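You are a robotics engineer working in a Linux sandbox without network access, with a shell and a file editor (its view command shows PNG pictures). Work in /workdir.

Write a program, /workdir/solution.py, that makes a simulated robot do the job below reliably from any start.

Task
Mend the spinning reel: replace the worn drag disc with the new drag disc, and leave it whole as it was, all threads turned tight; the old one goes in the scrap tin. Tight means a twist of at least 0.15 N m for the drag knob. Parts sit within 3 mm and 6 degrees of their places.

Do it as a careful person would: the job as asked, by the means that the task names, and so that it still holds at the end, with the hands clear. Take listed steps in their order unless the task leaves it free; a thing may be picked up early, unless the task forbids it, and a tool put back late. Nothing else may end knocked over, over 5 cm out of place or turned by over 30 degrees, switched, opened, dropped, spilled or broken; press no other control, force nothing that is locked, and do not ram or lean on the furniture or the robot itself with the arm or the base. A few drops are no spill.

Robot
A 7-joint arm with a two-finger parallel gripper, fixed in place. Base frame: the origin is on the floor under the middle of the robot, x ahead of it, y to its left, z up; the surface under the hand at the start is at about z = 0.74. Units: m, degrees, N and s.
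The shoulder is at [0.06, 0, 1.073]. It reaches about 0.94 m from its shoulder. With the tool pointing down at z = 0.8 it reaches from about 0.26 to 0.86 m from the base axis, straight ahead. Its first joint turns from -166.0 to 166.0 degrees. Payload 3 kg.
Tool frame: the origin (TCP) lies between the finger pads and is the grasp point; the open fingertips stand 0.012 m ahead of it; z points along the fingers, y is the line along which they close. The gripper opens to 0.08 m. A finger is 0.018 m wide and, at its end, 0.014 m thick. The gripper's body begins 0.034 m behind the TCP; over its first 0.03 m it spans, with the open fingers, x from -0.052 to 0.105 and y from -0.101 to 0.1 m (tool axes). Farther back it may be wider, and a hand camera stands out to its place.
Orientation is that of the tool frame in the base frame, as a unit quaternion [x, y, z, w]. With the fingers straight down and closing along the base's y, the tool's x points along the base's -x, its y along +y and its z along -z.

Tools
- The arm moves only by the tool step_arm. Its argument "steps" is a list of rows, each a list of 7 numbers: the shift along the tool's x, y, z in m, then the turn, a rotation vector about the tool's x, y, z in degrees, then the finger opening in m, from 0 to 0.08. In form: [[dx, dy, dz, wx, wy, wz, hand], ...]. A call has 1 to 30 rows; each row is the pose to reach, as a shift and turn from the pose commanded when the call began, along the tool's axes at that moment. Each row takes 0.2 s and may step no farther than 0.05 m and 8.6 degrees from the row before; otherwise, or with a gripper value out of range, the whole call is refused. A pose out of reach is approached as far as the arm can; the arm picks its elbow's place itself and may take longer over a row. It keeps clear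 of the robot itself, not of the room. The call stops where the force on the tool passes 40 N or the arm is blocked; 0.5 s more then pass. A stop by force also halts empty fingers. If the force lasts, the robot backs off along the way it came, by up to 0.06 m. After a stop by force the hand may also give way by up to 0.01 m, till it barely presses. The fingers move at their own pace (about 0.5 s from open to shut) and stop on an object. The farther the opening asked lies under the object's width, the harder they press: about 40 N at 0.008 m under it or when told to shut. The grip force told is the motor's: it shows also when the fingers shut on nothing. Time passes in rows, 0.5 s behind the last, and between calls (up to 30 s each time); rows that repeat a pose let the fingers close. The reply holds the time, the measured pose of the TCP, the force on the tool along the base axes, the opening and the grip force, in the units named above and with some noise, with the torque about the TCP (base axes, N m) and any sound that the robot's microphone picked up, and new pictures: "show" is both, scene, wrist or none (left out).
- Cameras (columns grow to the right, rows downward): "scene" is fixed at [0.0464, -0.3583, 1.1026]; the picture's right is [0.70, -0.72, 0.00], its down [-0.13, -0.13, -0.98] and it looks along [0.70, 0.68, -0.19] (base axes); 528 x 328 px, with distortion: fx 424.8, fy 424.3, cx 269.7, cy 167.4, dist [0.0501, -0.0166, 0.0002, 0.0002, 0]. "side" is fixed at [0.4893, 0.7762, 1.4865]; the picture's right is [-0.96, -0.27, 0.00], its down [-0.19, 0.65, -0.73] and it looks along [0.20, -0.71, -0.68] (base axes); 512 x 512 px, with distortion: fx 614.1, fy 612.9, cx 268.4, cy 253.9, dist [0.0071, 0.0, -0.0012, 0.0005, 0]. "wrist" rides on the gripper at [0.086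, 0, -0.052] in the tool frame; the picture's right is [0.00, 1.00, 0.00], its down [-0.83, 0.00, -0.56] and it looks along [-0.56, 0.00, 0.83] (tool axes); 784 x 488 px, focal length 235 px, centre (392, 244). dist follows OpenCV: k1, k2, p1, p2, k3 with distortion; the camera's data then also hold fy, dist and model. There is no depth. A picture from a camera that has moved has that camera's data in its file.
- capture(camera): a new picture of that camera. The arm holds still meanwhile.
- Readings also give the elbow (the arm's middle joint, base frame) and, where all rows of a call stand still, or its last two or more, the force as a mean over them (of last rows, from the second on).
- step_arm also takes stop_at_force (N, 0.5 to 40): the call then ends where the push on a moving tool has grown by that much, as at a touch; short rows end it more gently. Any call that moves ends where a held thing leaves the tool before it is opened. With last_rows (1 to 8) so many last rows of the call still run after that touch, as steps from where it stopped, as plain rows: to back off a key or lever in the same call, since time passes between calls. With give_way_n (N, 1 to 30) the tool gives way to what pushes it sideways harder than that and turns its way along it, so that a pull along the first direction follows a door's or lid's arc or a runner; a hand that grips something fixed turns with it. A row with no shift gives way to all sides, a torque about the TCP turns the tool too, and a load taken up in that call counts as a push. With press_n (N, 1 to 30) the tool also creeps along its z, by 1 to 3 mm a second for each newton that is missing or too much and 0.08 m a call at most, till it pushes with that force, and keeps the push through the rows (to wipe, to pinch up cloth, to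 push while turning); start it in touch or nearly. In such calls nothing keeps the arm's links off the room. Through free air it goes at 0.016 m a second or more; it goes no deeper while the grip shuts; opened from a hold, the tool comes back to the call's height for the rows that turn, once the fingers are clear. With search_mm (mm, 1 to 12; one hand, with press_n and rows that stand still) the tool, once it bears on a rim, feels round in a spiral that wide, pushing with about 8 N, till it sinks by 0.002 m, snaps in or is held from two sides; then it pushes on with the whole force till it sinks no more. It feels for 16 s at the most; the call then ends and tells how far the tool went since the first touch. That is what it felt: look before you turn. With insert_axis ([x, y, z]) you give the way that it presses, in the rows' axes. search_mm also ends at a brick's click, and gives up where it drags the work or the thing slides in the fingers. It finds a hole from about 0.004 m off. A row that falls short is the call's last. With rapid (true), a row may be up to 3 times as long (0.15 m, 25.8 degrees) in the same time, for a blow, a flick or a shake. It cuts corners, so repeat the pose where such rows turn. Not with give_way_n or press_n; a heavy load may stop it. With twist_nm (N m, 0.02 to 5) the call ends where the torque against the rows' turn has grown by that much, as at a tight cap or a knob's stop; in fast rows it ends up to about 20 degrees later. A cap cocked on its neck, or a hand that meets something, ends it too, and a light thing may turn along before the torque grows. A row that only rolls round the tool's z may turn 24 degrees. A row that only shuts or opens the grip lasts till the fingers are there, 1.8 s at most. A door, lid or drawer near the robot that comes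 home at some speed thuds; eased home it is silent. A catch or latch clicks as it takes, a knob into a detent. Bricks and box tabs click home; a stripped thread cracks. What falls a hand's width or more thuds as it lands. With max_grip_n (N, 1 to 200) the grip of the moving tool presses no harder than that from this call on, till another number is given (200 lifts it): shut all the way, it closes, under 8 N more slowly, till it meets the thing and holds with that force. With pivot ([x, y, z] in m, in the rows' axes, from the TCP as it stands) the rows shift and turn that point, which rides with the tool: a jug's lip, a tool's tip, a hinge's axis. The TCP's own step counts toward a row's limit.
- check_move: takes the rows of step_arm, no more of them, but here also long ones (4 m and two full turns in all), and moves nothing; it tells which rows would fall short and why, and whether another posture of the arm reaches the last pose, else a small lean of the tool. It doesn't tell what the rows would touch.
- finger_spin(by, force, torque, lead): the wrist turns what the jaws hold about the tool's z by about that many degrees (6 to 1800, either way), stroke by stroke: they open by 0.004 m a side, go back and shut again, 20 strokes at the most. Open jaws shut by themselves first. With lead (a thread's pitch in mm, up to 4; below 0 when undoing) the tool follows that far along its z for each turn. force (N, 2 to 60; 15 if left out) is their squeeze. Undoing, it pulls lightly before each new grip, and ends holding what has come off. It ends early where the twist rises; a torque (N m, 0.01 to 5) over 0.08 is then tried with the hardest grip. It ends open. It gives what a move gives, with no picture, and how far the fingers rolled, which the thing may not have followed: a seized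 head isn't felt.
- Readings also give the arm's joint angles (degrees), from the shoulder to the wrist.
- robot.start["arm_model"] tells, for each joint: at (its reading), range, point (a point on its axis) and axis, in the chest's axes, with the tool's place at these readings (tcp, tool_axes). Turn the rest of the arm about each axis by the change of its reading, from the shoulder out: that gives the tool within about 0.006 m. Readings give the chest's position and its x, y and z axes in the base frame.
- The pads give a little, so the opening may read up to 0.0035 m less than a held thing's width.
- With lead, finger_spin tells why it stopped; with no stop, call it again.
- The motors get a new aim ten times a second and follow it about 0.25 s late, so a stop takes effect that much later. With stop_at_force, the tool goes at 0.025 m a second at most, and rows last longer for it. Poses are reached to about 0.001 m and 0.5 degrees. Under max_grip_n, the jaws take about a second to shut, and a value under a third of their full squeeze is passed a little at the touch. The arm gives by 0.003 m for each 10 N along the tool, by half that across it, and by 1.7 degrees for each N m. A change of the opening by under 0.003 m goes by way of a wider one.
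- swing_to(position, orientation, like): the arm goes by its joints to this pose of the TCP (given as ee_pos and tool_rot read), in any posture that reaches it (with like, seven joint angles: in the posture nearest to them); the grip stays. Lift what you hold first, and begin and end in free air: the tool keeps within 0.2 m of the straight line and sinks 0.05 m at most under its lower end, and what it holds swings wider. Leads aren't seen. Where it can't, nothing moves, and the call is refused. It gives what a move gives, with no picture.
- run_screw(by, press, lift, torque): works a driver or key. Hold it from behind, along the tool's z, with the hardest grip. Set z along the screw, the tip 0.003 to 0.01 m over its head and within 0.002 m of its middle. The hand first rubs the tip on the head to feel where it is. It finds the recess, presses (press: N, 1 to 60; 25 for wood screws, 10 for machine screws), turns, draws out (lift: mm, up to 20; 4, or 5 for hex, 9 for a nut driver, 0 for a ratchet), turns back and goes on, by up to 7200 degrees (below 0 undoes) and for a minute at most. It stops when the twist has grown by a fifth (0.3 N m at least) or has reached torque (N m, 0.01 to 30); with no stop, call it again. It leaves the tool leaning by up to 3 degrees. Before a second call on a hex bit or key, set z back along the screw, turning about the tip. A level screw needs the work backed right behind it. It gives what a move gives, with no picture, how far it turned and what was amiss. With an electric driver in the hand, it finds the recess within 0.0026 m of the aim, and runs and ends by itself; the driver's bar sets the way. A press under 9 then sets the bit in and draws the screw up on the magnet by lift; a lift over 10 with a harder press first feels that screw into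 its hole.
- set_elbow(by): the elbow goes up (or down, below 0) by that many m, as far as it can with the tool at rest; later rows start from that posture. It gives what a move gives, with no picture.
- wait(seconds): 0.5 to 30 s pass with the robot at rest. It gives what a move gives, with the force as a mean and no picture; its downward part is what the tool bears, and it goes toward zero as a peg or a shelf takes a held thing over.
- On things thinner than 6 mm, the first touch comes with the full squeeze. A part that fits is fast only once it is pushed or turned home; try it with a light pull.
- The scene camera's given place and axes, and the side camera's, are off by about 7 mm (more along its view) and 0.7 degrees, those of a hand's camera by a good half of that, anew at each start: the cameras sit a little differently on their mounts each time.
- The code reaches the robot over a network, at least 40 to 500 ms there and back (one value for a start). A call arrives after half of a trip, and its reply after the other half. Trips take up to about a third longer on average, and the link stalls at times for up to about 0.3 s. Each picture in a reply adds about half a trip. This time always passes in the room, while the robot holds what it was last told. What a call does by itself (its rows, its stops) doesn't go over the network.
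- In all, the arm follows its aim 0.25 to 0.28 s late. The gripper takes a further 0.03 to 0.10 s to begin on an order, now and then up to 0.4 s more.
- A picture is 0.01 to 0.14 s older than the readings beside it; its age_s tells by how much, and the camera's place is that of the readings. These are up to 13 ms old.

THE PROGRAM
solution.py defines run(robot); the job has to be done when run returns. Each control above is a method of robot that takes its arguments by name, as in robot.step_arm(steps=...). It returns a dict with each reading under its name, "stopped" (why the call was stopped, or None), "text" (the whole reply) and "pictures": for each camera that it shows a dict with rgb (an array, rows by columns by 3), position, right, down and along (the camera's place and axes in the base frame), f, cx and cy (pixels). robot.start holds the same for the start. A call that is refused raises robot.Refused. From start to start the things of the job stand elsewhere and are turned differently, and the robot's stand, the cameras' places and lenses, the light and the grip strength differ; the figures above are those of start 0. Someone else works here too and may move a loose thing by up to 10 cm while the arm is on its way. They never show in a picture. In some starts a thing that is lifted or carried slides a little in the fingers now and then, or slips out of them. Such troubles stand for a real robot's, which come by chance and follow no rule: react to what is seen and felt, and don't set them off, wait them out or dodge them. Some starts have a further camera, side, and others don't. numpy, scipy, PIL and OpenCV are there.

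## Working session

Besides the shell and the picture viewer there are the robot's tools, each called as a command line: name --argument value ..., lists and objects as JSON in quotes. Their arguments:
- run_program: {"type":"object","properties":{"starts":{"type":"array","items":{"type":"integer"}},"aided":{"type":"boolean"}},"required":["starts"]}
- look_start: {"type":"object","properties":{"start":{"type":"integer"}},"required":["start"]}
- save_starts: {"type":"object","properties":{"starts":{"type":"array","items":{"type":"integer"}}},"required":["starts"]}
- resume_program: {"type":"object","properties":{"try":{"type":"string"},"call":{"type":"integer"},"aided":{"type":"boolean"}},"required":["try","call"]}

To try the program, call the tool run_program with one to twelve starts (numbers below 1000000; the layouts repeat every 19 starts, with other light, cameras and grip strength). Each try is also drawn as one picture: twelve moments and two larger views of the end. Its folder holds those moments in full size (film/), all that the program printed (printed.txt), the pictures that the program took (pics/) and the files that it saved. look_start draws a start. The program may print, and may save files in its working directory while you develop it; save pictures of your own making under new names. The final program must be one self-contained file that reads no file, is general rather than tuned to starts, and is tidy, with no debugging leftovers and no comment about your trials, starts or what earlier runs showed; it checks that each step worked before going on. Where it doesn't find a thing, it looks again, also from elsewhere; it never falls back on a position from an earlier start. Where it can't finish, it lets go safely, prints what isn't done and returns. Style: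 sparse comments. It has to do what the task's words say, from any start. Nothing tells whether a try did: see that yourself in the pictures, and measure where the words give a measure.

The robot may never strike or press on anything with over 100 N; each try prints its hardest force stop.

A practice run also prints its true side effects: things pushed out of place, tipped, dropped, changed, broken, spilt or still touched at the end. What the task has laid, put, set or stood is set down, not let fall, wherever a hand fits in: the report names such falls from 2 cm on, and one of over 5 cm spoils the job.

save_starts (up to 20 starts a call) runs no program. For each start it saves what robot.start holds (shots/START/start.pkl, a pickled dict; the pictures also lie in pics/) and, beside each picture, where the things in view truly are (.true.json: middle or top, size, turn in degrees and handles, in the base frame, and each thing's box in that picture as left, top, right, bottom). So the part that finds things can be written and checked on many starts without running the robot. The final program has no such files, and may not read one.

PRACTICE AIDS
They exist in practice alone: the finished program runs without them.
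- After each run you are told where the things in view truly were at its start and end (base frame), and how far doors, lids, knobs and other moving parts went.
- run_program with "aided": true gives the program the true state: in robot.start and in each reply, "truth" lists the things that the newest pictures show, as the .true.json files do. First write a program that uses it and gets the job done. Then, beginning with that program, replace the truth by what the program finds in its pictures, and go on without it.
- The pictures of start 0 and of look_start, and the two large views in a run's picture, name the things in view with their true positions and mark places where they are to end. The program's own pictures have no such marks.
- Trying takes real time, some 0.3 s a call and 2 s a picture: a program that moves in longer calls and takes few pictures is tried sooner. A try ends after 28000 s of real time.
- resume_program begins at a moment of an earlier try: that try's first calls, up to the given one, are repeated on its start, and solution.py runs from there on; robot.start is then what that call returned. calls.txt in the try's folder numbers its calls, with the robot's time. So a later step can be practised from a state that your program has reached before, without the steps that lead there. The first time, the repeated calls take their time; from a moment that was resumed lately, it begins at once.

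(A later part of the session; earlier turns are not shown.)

run_program --starts '[200,201,202,203,204,205,206,207]'

```text
start 200: the program ran to its end; ended at 616 s after 366 calls; force stops 0; side effects: none; picture: runs/037_start200/film.png
truly, at the start (base frame, m): reel spool middle [0.534, 0.463, 0.869], turned -45.0 degrees; new drag disc middle [0.481, 0.618, 0.756], turned 127.0 degrees; drag knob middle [0.534, 0.463, 0.913], turned -45.0 degrees; worn drag disc middle [0.534, 0.463, 0.896], turned -45.0 degrees; scrap tin top [0.629, 0.332, 0.754], turned -45.0 degrees
truly, at the end (base frame, m): reel spool middle [0.534, 0.463, 0.869], turned -45.0 degrees; new drag disc middle [0.535, 0.463, 0.896], turned 126.0 degrees; drag knob middle [0.534, 0.463, 0.913], turned 131.0 degrees; worn drag disc middle [0.629, 0.334, 0.76], turned -88.0 degrees; scrap tin top [0.63, 0.332, 0.754], turned -45.0 degrees; spinning reel middle [0.544, 0.485, 0.83], turned -45.0 degrees; reel board middle [0.545, 0.474, 0.748], turned -45.0 degrees; scrap tin middle [0.63, 0.332, 0.759], turned -45.0 degrees
The new disc is fitted, the drag knob is tight and the worn disc lies in the scrap tin.

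start 201: the program ran to its end; ended at 765 s after 410 calls; force stops 0; side effects: none; picture: runs/037_start201/film.png
truly, at the start (base frame, m): reel spool middle [0.805, 0.05, 0.869], turned -90.0 degrees; new drag disc middle [0.719, 0.048, 0.756], turned 27.0 degrees; drag knob middle [0.805, 0.05, 0.913], turned -90.0 degrees; worn drag disc middle [0.805, 0.05, 0.896], turned -90.0 degrees; scrap tin top [0.78, -0.11, 0.754], turned -90.0 degrees
truly, at the end (base frame, m): reel spool middle [0.805, 0.051, 0.869], turned -89.0 degrees; new drag disc middle [0.805, 0.051, 0.896], turned 29.0 degrees; drag knob middle [0.805, 0.05, 0.913], turned 91.0 degrees; worn drag disc middle [0.779, -0.107, 0.76], turned -130.0 degrees; scrap tin top [0.781, -0.11, 0.754], turned -90.0 degrees; spinning reel middle [0.828, 0.059, 0.83], turned -90.0 degrees; reel board middle [0.821, 0.05, 0.748], turned -90.0 degrees; scrap tin middle [0.781, -0.11, 0.759], turned -90.0 degrees
The new disc is fitted, the drag knob is tight and the worn disc lies in the scrap tin.

start 202: the program ran to its end; ended at 742 s after 422 calls; force stops 0; side effects: none; picture: runs/037_start202/film.png
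truly, at the start (base frame, m): reel spool middle [0.705, 0.2, 0.869], turned -90.0 degrees; new drag disc middle [0.757, 0.409, 0.756], turned 155.0 degrees; drag knob middle [0.705, 0.2, 0.913], turned -90.0 degrees; worn drag disc middle [0.705, 0.2, 0.896], turned -90.0 degrees; scrap tin top [0.68, 0.04, 0.754], turned -90.0 degrees
truly, at the end (base frame, m): reel spool middle [0.705, 0.201, 0.869], turned -90.0 degrees; new drag disc middle [0.705, 0.201, 0.896], turned 154.0 degrees; drag knob middle [0.705, 0.201, 0.913], turned -88.0 degrees; worn drag disc middle [0.68, 0.044, 0.76], turned -132.0 degrees; scrap tin top [0.681, 0.04, 0.754], turned -90.0 degrees; spinning reel middle [0.728, 0.209, 0.83], turned -89.0 degrees; reel board middle [0.721, 0.2, 0.748], turned -90.0 degrees; scrap tin middle [0.681, 0.04, 0.759], turned -90.0 degrees
The new disc is fitted, the drag knob is tight and the worn disc lies in the scrap tin.

start 203: the program ran to its end; ended at 638 s after 356 calls; force stops 0; side effects: none; picture: runs/037_start203/film.png
truly, at the start (base frame, m): reel spool middle [0.755, 0.05, 0.869], turned -90.0 degrees; new drag disc middle [0.594, 0.056, 0.746], turned -66.0 degrees; drag knob middle [0.755, 0.05, 0.913], turned -90.0 degrees; worn drag disc middle [0.755, 0.05, 0.896], turned -90.0 degrees; scrap tin top [0.73, -0.11, 0.754], turned -90.0 degrees
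truly, at the end (base frame, m): reel spool middle [0.755, 0.05, 0.869], turned -90.0 degrees; new drag disc middle [0.756, 0.05, 0.896], turned -71.0 degrees; drag knob middle [0.755, 0.05, 0.913], turned 88.0 degrees; worn drag disc middle [0.73, -0.108, 0.76], turned -133.0 degrees; scrap tin top [0.73, -0.11, 0.754], turned -90.0 degrees; spinning reel middle [0.778, 0.058, 0.83], turned -90.0 degrees; reel board middle [0.77, 0.05, 0.748], turned -90.0 degrees; scrap tin middle [0.73, -0.11, 0.759], turned -90.0 degrees
The new disc is fitted, the drag knob is tight and the worn disc lies in the scrap tin.

start 204: the program ran to its end; ended at 617 s after 362 calls; force stops 0; side effects: none; picture: runs/037_start204/film.png
truly, at the start (base frame, m): reel spool middle [0.463, 0.534, 0.869], turned -45.0 degrees; new drag disc middle [0.354, 0.526, 0.756], turned 34.0 degrees; drag knob middle [0.463, 0.534, 0.913], turned -45.0 degrees; worn drag disc middle [0.463, 0.534, 0.896], turned -45.0 degrees; scrap tin top [0.559, 0.403, 0.754], turned -45.0 degrees
truly, at the end (base frame, m): reel spool middle [0.464, 0.534, 0.869], turned -45.0 degrees; new drag disc middle [0.463, 0.533, 0.896], turned 31.0 degrees; drag knob middle [0.463, 0.534, 0.913], turned 137.0 degrees; worn drag disc middle [0.557, 0.403, 0.76], turned -86.0 degrees; scrap tin top [0.559, 0.403, 0.754], turned -45.0 degrees; spinning reel middle [0.474, 0.556, 0.83], turned -45.0 degrees; reel board middle [0.474, 0.545, 0.748], turned -45.0 degrees; scrap tin middle [0.559, 0.403, 0.759], turned -45.0 degrees
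The new disc is fitted, the drag knob is tight and the worn disc lies in the scrap tin.

start 205: the program ran to its end; ended at 680 s after 382 calls; force stops 0; side effects: none; picture: runs/037_start205/film.png
truly, at the start (base frame, m): reel spool middle [0.705, 0.2, 0.869], turned -90.0 degrees; new drag disc middle [0.763, 0.401, 0.756], turned -108.0 degrees; drag knob middle [0.705, 0.2, 0.913], turned -90.0 degrees; worn drag disc middle [0.705, 0.2, 0.896], turned -90.0 degrees; scrap tin top [0.68, 0.04, 0.754], turned -90.0 degrees
truly, at the end (base frame, m): reel spool middle [0.705, 0.2, 0.869], turned -90.0 degrees; new drag disc middle [0.705, 0.2, 0.896], turned -102.0 degrees; drag knob middle [0.705, 0.2, 0.913], turned -89.0 degrees; worn drag disc middle [0.68, 0.038, 0.76], turned -53.0 degrees; scrap tin top [0.68, 0.04, 0.754], turned -90.0 degrees; spinning reel middle [0.728, 0.209, 0.83], turned -90.0 degrees; reel board middle [0.72, 0.2, 0.748], turned -90.0 degrees; scrap tin middle [0.68, 0.04, 0.759], turned -90.0 degrees
The new disc is fitted, the drag knob is tight and the worn disc lies in the scrap tin.

start 206: the program ran to its end; ended at 794 s after 413 calls; force stops 0; side effects: none; picture: runs/037_start206/film.png
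truly, at the start (base frame, m): reel spool middle [0.755, 0.2, 0.869], turned -90.0 degrees; new drag disc middle [0.678, 0.178, 0.756], turned -90.0 degrees; drag knob middle [0.755, 0.2, 0.913], turned -90.0 degrees; worn drag disc middle [0.755, 0.2, 0.896], turned -90.0 degrees; scrap tin top [0.73, 0.04, 0.754], turned -90.0 degrees
truly, at the end (base frame, m): reel spool middle [0.755, 0.201, 0.869], turned -90.0 degrees; new drag disc middle [0.755, 0.201, 0.896], turned -87.0 degrees; drag knob middle [0.755, 0.201, 0.913], turned -90.0 degrees; worn drag disc middle [0.729, 0.037, 0.76], turned -52.0 degrees; scrap tin top [0.73, 0.04, 0.754], turned -90.0 degrees; spinning reel middle [0.778, 0.209, 0.83], turned -90.0 degrees; reel board middle [0.77, 0.2, 0.748], turned -90.0 degrees; scrap tin middle [0.73, 0.04, 0.759], turned -90.0 degrees
The new disc is fitted, the drag knob is tight and the worn disc lies in the scrap tin.

start 207: the program ran to its end; ended at 701 s after 417 calls; force stops 0; side effects: none; picture: runs/037_start207/film.png
truly, at the start (base frame, m): reel spool middle [0.755, 0.05, 0.869], turned -90.0 degrees; new drag disc middle [0.673, 0.133, 0.756], turned 120.0 degrees; drag knob middle [0.755, 0.05, 0.913], turned -90.0 degrees; worn drag disc middle [0.755, 0.05, 0.896], turned -90.0 degrees; scrap tin top [0.73, -0.11, 0.754], turned -90.0 degrees; scrap tin middle [0.73, -0.11, 0.759], turned -90.0 degrees
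truly, at the end (base frame, m): reel spool middle [0.755, 0.052, 0.869], turned -91.0 degrees; new drag disc middle [0.755, 0.052, 0.896], turned 121.0 degrees; drag knob middle [0.755, 0.051, 0.913], turned 83.0 degrees; worn drag disc middle [0.73, -0.107, 0.76], turned -135.0 degrees; scrap tin top [0.731, -0.11, 0.754], turned -90.0 degrees; spinning reel middle [0.778, 0.059, 0.83], turned -91.0 degrees; reel board middle [0.771, 0.05, 0.748], turned -90.0 degrees; scrap tin middle [0.731, -0.11, 0.759], turned -90.0 degrees
The new disc is fitted, the drag knob is tight and the worn disc lies in the scrap tin.
```

View /workdir/runs/037_start207/film.png

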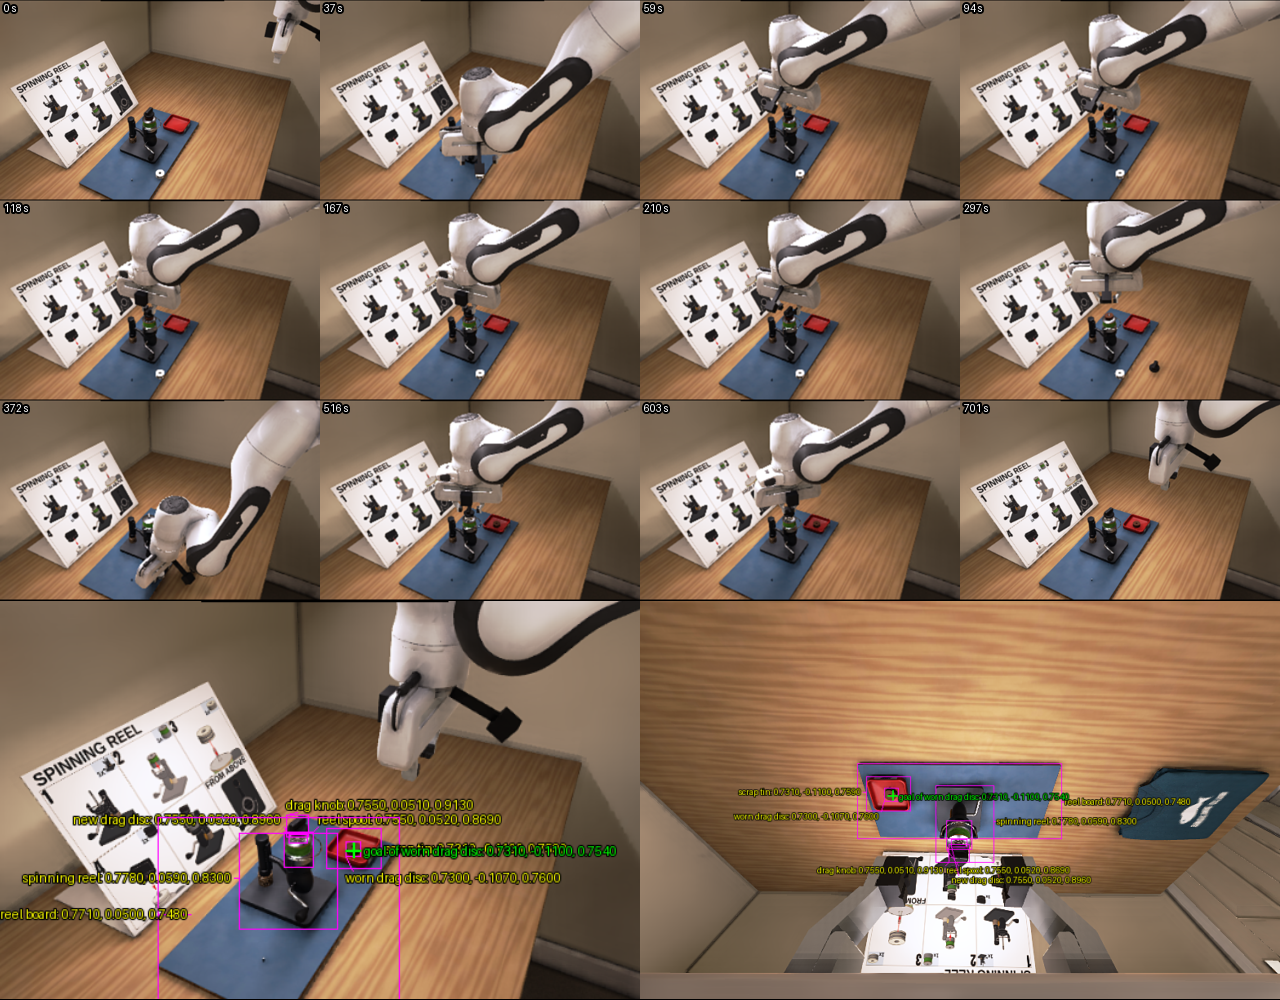

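```bash
cd /workdir; ls runs/037_start207; tail -22 runs/037_start207/calls.txt | cut -c1-260
```

```text
calls.txt
film
film.png
pics
printed.txt
solution.py
396 660.5 s step_arm
397 661.7 s step_arm
398 663.5 s step_arm
399 672.7 s step_arm
400 674.1 s step_arm
401 675.2 s wait
402 675.3 s capture
403 676.5 s step_arm
404 678.1 s step_arm
405 679.1 s step_arm
406 680.5 s step_arm
407 682.7 s step_arm
408 686.6 s step_arm
409 687.7 s wait
410 687.8 s capture
411 691.0 s step_arm
412 692.1 s wait
413 692.2 s capture
414 695.8 s step_arm
415 696.9 s wait
416 697.0 s capture
417 701.0 s step_arm
```

run_program --starts '[208,209,210,211,212,213,214,215,216,217,218]'

```text
start 208: the program ran to its end; ended at 710 s after 386 calls; force stops 0; side effects: none; picture: runs/038_start208/film.png
truly, at the start (base frame, m): reel spool middle [0.705, 0.05, 0.869], turned -90.0 degrees; new drag disc middle [0.662, 0.22, 0.756], turned 71.0 degrees; drag knob middle [0.705, 0.05, 0.913], turned -90.0 degrees; worn drag disc middle [0.705, 0.05, 0.896], turned -90.0 degrees; scrap tin top [0.68, -0.11, 0.754], turned -90.0 degrees
truly, at the end (base frame, m): reel spool middle [0.705, 0.05, 0.869], turned -90.0 degrees; new drag disc middle [0.705, 0.051, 0.896], turned 102.0 degrees; drag knob middle [0.705, 0.05, 0.913], turned 85.0 degrees; worn drag disc middle [0.679, -0.113, 0.76], turned -49.0 degrees; scrap tin top [0.681, -0.11, 0.754], turned -90.0 degrees; spinning reel middle [0.728, 0.059, 0.83], turned -90.0 degrees; reel board middle [0.72, 0.05, 0.748], turned -90.0 degrees; scrap tin middle [0.681, -0.11, 0.759], turned -90.0 degrees
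The new disc is fitted, the drag knob is tight and the worn disc lies in the scrap tin.

start 209: the program ran to its end; ended at 617 s after 369 calls; force stops 0; side effects: none; picture: runs/038_start209/film.png
truly, at the start (base frame, m): reel spool middle [0.705, 0.15, 0.869], turned -90.0 degrees; new drag disc middle [0.655, 0.391, 0.746], turned -12.0 degrees; drag knob middle [0.705, 0.15, 0.913], turned -90.0 degrees; worn drag disc middle [0.705, 0.15, 0.896], turned -90.0 degrees; scrap tin top [0.68, -0.01, 0.754], turned -90.0 degrees
truly, at the end (base frame, m): reel spool middle [0.706, 0.151, 0.869], turned -90.0 degrees; new drag disc middle [0.706, 0.15, 0.896], turned -89.0 degrees; drag knob middle [0.705, 0.151, 0.913], turned -89.0 degrees; worn drag disc middle [0.68, -0.012, 0.76], turned -45.0 degrees; scrap tin top [0.68, -0.01, 0.754], turned -90.0 degrees; spinning reel middle [0.728, 0.159, 0.83], turned -90.0 degrees; reel board middle [0.72, 0.15, 0.748], turned -90.0 degrees; scrap tin middle [0.68, -0.01, 0.759], turned -90.0 degrees
The new disc is fitted, the drag knob is tight and the worn disc lies in the scrap tin.

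start 210: the program ran to its end; ended at 719 s after 392 calls; force stops 0; side effects: none; picture: runs/038_start210/film.png
truly, at the start (base frame, m): reel spool middle [0.705, 0.2, 0.869], turned -90.0 degrees; new drag disc middle [0.617, 0.314, 0.756], turned 70.0 degrees; drag knob middle [0.705, 0.2, 0.913], turned -90.0 degrees; worn drag disc middle [0.705, 0.2, 0.896], turned -90.0 degrees; scrap tin top [0.785, 0.354, 0.754], turned -47.0 degrees
truly, at the end (base frame, m): reel spool middle [0.705, 0.201, 0.869], turned -90.0 degrees; new drag disc middle [0.704, 0.2, 0.896], turned 117.0 degrees; drag knob middle [0.704, 0.2, 0.913], turned 90.0 degrees; worn drag disc middle [0.786, 0.355, 0.76], turned -91.0 degrees; scrap tin top [0.785, 0.354, 0.754], turned -47.0 degrees; spinning reel middle [0.727, 0.209, 0.83], turned -90.0 degrees; reel board middle [0.72, 0.2, 0.748], turned -90.0 degrees; scrap tin middle [0.785, 0.354, 0.759], turned -47.0 degrees
The new disc is fitted, the drag knob is tight and the worn disc lies in the scrap tin.

start 211: the program ran to its end; ended at 781 s after 387 calls; force stops 0; side effects: none; picture: runs/038_start211/film.png
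truly, at the start (base frame, m): reel spool middle [0.605, 0.463, 0.869], turned -45.0 degrees; new drag disc middle [0.438, 0.545, 0.756], turned 15.0 degrees; drag knob middle [0.605, 0.463, 0.913], turned -45.0 degrees; worn drag disc middle [0.605, 0.463, 0.896], turned -45.0 degrees; scrap tin top [0.7, 0.332, 0.754], turned -45.0 degrees
truly, at the end (base frame, m): reel spool middle [0.606, 0.463, 0.869], turned -45.0 degrees; new drag disc middle [0.606, 0.463, 0.896], turned 29.0 degrees; drag knob middle [0.605, 0.463, 0.913], turned 136.0 degrees; worn drag disc middle [0.7, 0.331, 0.76], turned -25.0 degrees; scrap tin top [0.7, 0.332, 0.754], turned -45.0 degrees; spinning reel middle [0.616, 0.485, 0.83], turned -45.0 degrees; reel board middle [0.616, 0.474, 0.748], turned -45.0 degrees; scrap tin middle [0.7, 0.332, 0.759], turned -45.0 degrees
The new disc is fitted, the drag knob is tight and the worn disc lies in the scrap tin.

start 212: the program ran to its end; ended at 691 s after 411 calls; force stops 0; side effects: none; picture: runs/038_start212/film.png
truly, at the start (base frame, m): reel spool middle [0.705, 0.15, 0.869], turned -90.0 degrees; new drag disc middle [0.723, 0.336, 0.756], turned 151.0 degrees; drag knob middle [0.705, 0.15, 0.913], turned -90.0 degrees; worn drag disc middle [0.705, 0.15, 0.896], turned -90.0 degrees; scrap tin top [0.68, -0.01, 0.754], turned -90.0 degrees
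truly, at the end (base frame, m): reel spool middle [0.704, 0.15, 0.869], turned -90.0 degrees; new drag disc middle [0.704, 0.15, 0.896], turned 168.0 degrees; drag knob middle [0.705, 0.15, 0.913], turned 85.0 degrees; worn drag disc middle [0.68, -0.007, 0.76], turned -132.0 degrees; scrap tin top [0.68, -0.01, 0.754], turned -90.0 degrees; spinning reel middle [0.728, 0.158, 0.83], turned -90.0 degrees; reel board middle [0.72, 0.15, 0.748], turned -90.0 degrees; scrap tin middle [0.68, -0.01, 0.759], turned -90.0 degrees
The new disc is fitted, the drag knob is tight and the worn disc lies in the scrap tin.

start 213: the program ran to its end; ended at 926 s after 424 calls; force stops 0; side effects: none; picture: runs/038_start213/film.png
truly, at the start (base frame, m): reel spool middle [0.392, 0.605, 0.869], turned -45.0 degrees; new drag disc middle [0.308, 0.569, 0.756], turned -100.0 degrees; drag knob middle [0.392, 0.605, 0.913], turned -45.0 degrees; worn drag disc middle [0.392, 0.605, 0.896], turned -45.0 degrees; scrap tin top [0.488, 0.474, 0.754], turned -45.0 degrees
truly, at the end (base frame, m): reel spool middle [0.393, 0.605, 0.869], turned -45.0 degrees; new drag disc middle [0.393, 0.605, 0.896], turned 38.0 degrees; drag knob middle [0.393, 0.605, 0.913], turned 130.0 degrees; worn drag disc middle [0.487, 0.474, 0.76], turned -84.0 degrees; scrap tin top [0.488, 0.474, 0.754], turned -45.0 degrees; spinning reel middle [0.403, 0.627, 0.83], turned -45.0 degrees; reel board middle [0.404, 0.615, 0.748], turned -45.0 degrees; scrap tin middle [0.488, 0.474, 0.759], turned -45.0 degrees
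The new disc slipped from the fingers; looking for it.
The new disc is fitted, the drag knob is tight and the worn disc lies in the scrap tin.

start 214: the program ran to its end; ended at 898 s after 418 calls; force stops 0; side effects: none; picture: runs/038_start214/film.png
truly, at the start (base frame, m): reel spool middle [0.705, 0.1, 0.869], turned -90.0 degrees; new drag disc middle [0.651, 0.259, 0.756], turned -80.0 degrees; drag knob middle [0.705, 0.1, 0.913], turned -90.0 degrees; worn drag disc middle [0.705, 0.1, 0.896], turned -90.0 degrees; scrap tin top [0.68, -0.06, 0.754], turned -90.0 degrees; scrap tin middle [0.68, -0.06, 0.759], turned -90.0 degrees
truly, at the end (base frame, m): reel spool middle [0.705, 0.101, 0.869], turned -90.0 degrees; new drag disc middle [0.705, 0.101, 0.896], turned -73.0 degrees; drag knob middle [0.705, 0.101, 0.913], turned -90.0 degrees; worn drag disc middle [0.679, -0.058, 0.76], turned -124.0 degrees; scrap tin top [0.681, -0.06, 0.754], turned -90.0 degrees; spinning reel middle [0.728, 0.109, 0.83], turned -90.0 degrees; reel board middle [0.72, 0.1, 0.748], turned -90.0 degrees; scrap tin middle [0.681, -0.06, 0.759], turned -90.0 degrees
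The new disc is fitted, the drag knob is tight and the worn disc lies in the scrap tin.

start 215: the program ran to its end; ended at 678 s after 401 calls; force stops 0; side effects: none; picture: runs/038_start215/film.png
truly, at the start (base frame, m): reel spool middle [0.705, 0.05, 0.869], turned -90.0 degrees; new drag disc middle [0.678, 0.224, 0.756], turned -144.0 degrees; drag knob middle [0.705, 0.05, 0.913], turned -90.0 degrees; worn drag disc middle [0.705, 0.05, 0.896], turned -90.0 degrees; scrap tin top [0.68, -0.11, 0.754], turned -90.0 degrees
truly, at the end (base frame, m): reel spool middle [0.705, 0.05, 0.869], turned -90.0 degrees; new drag disc middle [0.705, 0.05, 0.896], turned -115.0 degrees; drag knob middle [0.705, 0.05, 0.913], turned 91.0 degrees; worn drag disc middle [0.68, -0.114, 0.76], turned -46.0 degrees; scrap tin top [0.681, -0.11, 0.754], turned -90.0 degrees; spinning reel middle [0.728, 0.059, 0.83], turned -90.0 degrees; reel board middle [0.721, 0.05, 0.748], turned -90.0 degrees; scrap tin middle [0.681, -0.11, 0.759], turned -90.0 degrees
The new disc is fitted, the drag knob is tight and the worn disc lies in the scrap tin.

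start 216: the program ran to its end; ended at 778 s after 370 calls; force stops 0; side effects: none; picture: runs/038_start216/film.png
truly, at the start (base frame, m): reel spool middle [0.675, 0.322, 0.869], turned -45.0 degrees; new drag disc middle [0.519, 0.331, 0.752], turned 8.0 degrees; drag knob middle [0.675, 0.322, 0.913], turned -45.0 degrees; worn drag disc middle [0.675, 0.322, 0.896], turned -45.0 degrees; scrap tin top [0.771, 0.191, 0.754], turned -45.0 degrees
truly, at the end (base frame, m): reel spool middle [0.676, 0.323, 0.869], turned -45.0 degrees; new drag disc middle [0.676, 0.322, 0.896], turned 14.0 degrees; drag knob middle [0.676, 0.322, 0.913], turned 137.0 degrees; worn drag disc middle [0.77, 0.193, 0.76], turned -83.0 degrees; scrap tin top [0.771, 0.191, 0.754], turned -45.0 degrees; spinning reel middle [0.686, 0.344, 0.83], turned -45.0 degrees; reel board middle [0.686, 0.333, 0.748], turned -45.0 degrees; scrap tin middle [0.771, 0.191, 0.759], turned -45.0 degrees
The new disc is fitted, the drag knob is tight and the worn disc lies in the scrap tin.

start 217: the program ran to its end; ended at 620 s after 349 calls; force stops 0; side effects: none; picture: runs/038_start217/film.png
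truly, at the start (base frame, m): reel spool middle [0.534, 0.534, 0.869], turned -45.0 degrees; new drag disc middle [0.368, 0.606, 0.756], turned 140.0 degrees; drag knob middle [0.534, 0.534, 0.913], turned -45.0 degrees; worn drag disc middle [0.534, 0.534, 0.896], turned -45.0 degrees; scrap tin top [0.629, 0.403, 0.754], turned -45.0 degrees
truly, at the end (base frame, m): reel spool middle [0.534, 0.535, 0.869], turned -45.0 degrees; new drag disc middle [0.534, 0.534, 0.896], turned 156.0 degrees; drag knob middle [0.534, 0.534, 0.913], turned 136.0 degrees; worn drag disc middle [0.63, 0.405, 0.76], turned -85.0 degrees; scrap tin top [0.63, 0.403, 0.754], turned -45.0 degrees; spinning reel middle [0.544, 0.556, 0.83], turned -45.0 degrees; reel board middle [0.545, 0.545, 0.748], turned -45.0 degrees; scrap tin middle [0.63, 0.403, 0.759], turned -45.0 degrees
The new disc is fitted, the drag knob is tight and the worn disc lies in the scrap tin.

start 218: the program ran to its end; ended at 725 s after 391 calls; force stops 0; side effects: none; picture: runs/038_start218/film.png
truly, at the start (base frame, m): reel spool middle [0.755, 0.15, 0.869], turned -90.0 degrees; new drag disc middle [0.785, 0.288, 0.756], turned 99.0 degrees; drag knob middle [0.755, 0.15, 0.913], turned -90.0 degrees; worn drag disc middle [0.755, 0.15, 0.896], turned -90.0 degrees; scrap tin top [0.73, -0.01, 0.754], turned -90.0 degrees
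truly, at the end (base frame, m): reel spool middle [0.755, 0.151, 0.869], turned -90.0 degrees; new drag disc middle [0.756, 0.151, 0.896], turned 58.0 degrees; drag knob middle [0.755, 0.151, 0.913], turned 75.0 degrees; worn drag disc middle [0.73, -0.008, 0.76], turned -134.0 degrees; scrap tin top [0.731, -0.01, 0.754], turned -90.0 degrees; spinning reel middle [0.778, 0.16, 0.83], turned -90.0 degrees; reel board middle [0.77, 0.15, 0.748], turned -90.0 degrees; scrap tin middle [0.731, -0.01, 0.759], turned -90.0 degrees
The new disc is fitted, the drag knob is tight and the worn disc lies in the scrap tin.
```

```bash
cd /workdir; cmp solution.py runs/038_start218/solution.py && cmp solution.py runs/037_start200/solution.py && echo "same as tried"; cat runs/03[78]_start*/printed.txt | sort | uniq -c; grep -n -i "truth\|pickle\|imwrite\|np.load\|trial\|debug" solution.py; grep -c "#" solution.py
```

```text
same as tried
     19 The new disc is fitted, the drag knob is tight and the worn disc lies in the scrap tin.
      1 The new disc slipped from the fingers; looking for it.
0
```

View /workdir/runs/038_start213/film.png

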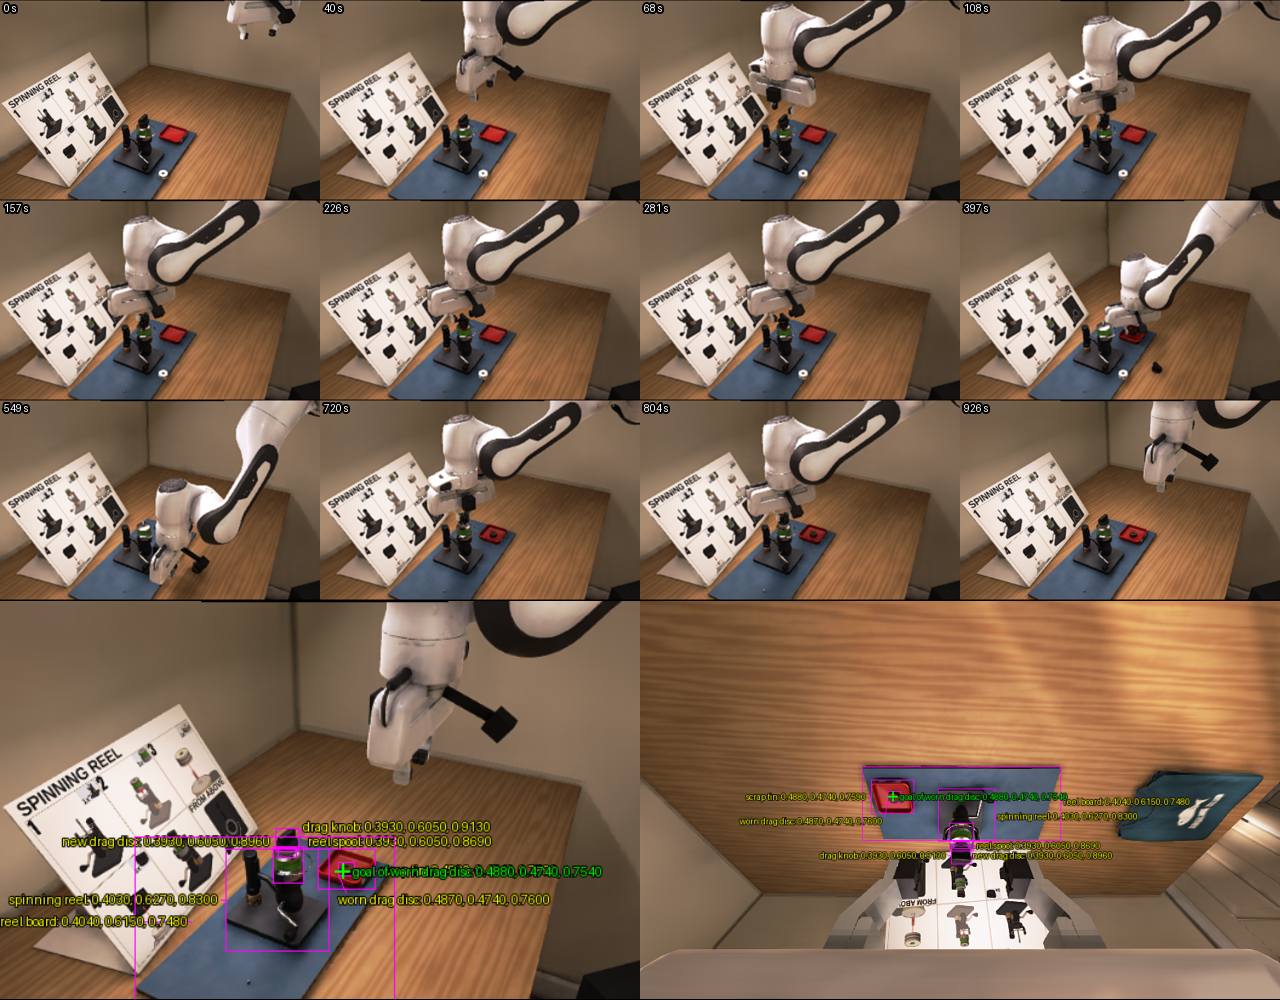

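View /workdir/runs/038_start218/film.png

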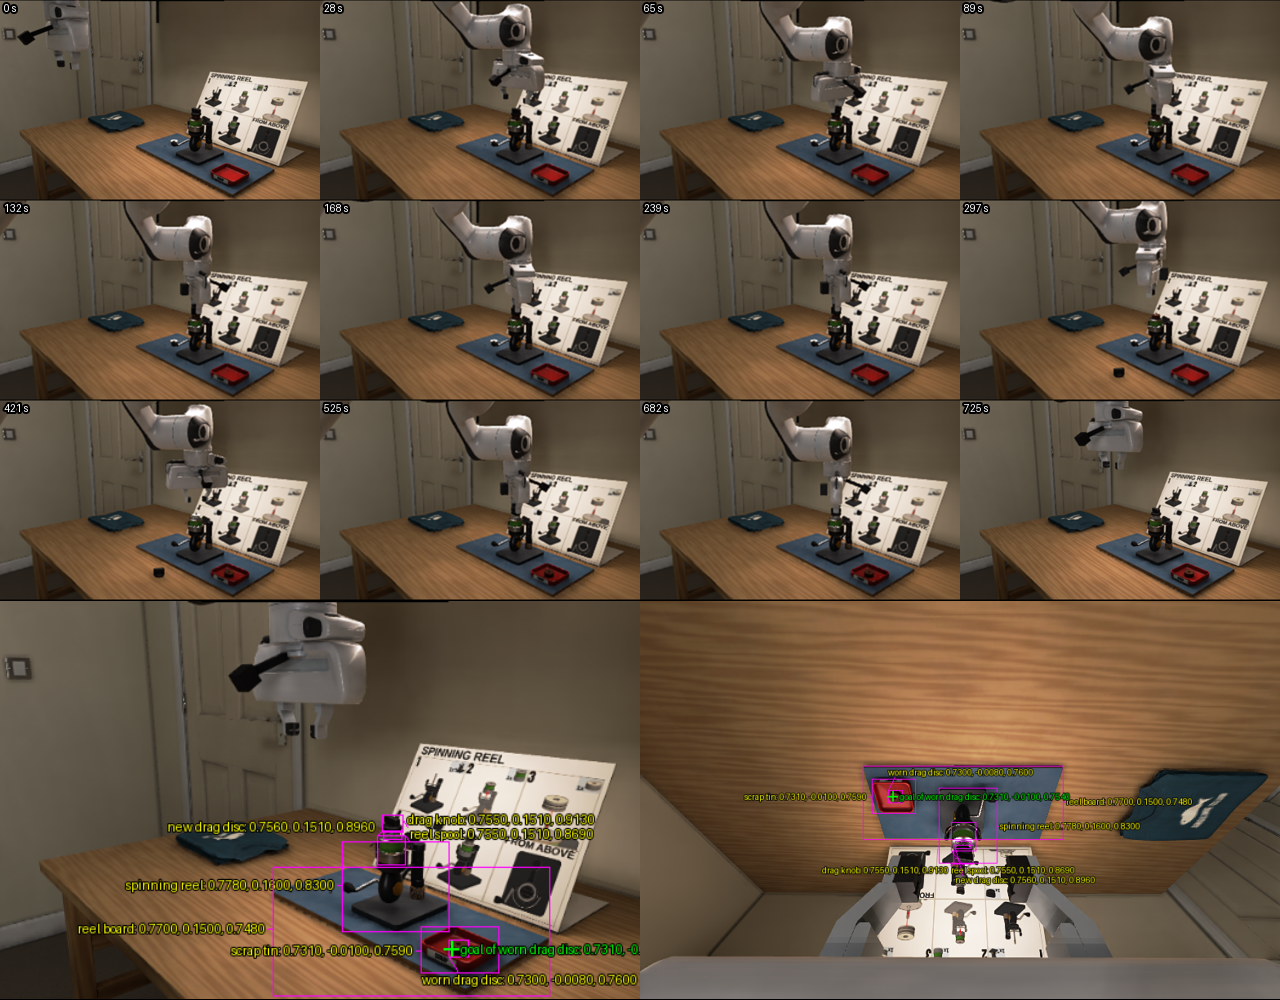

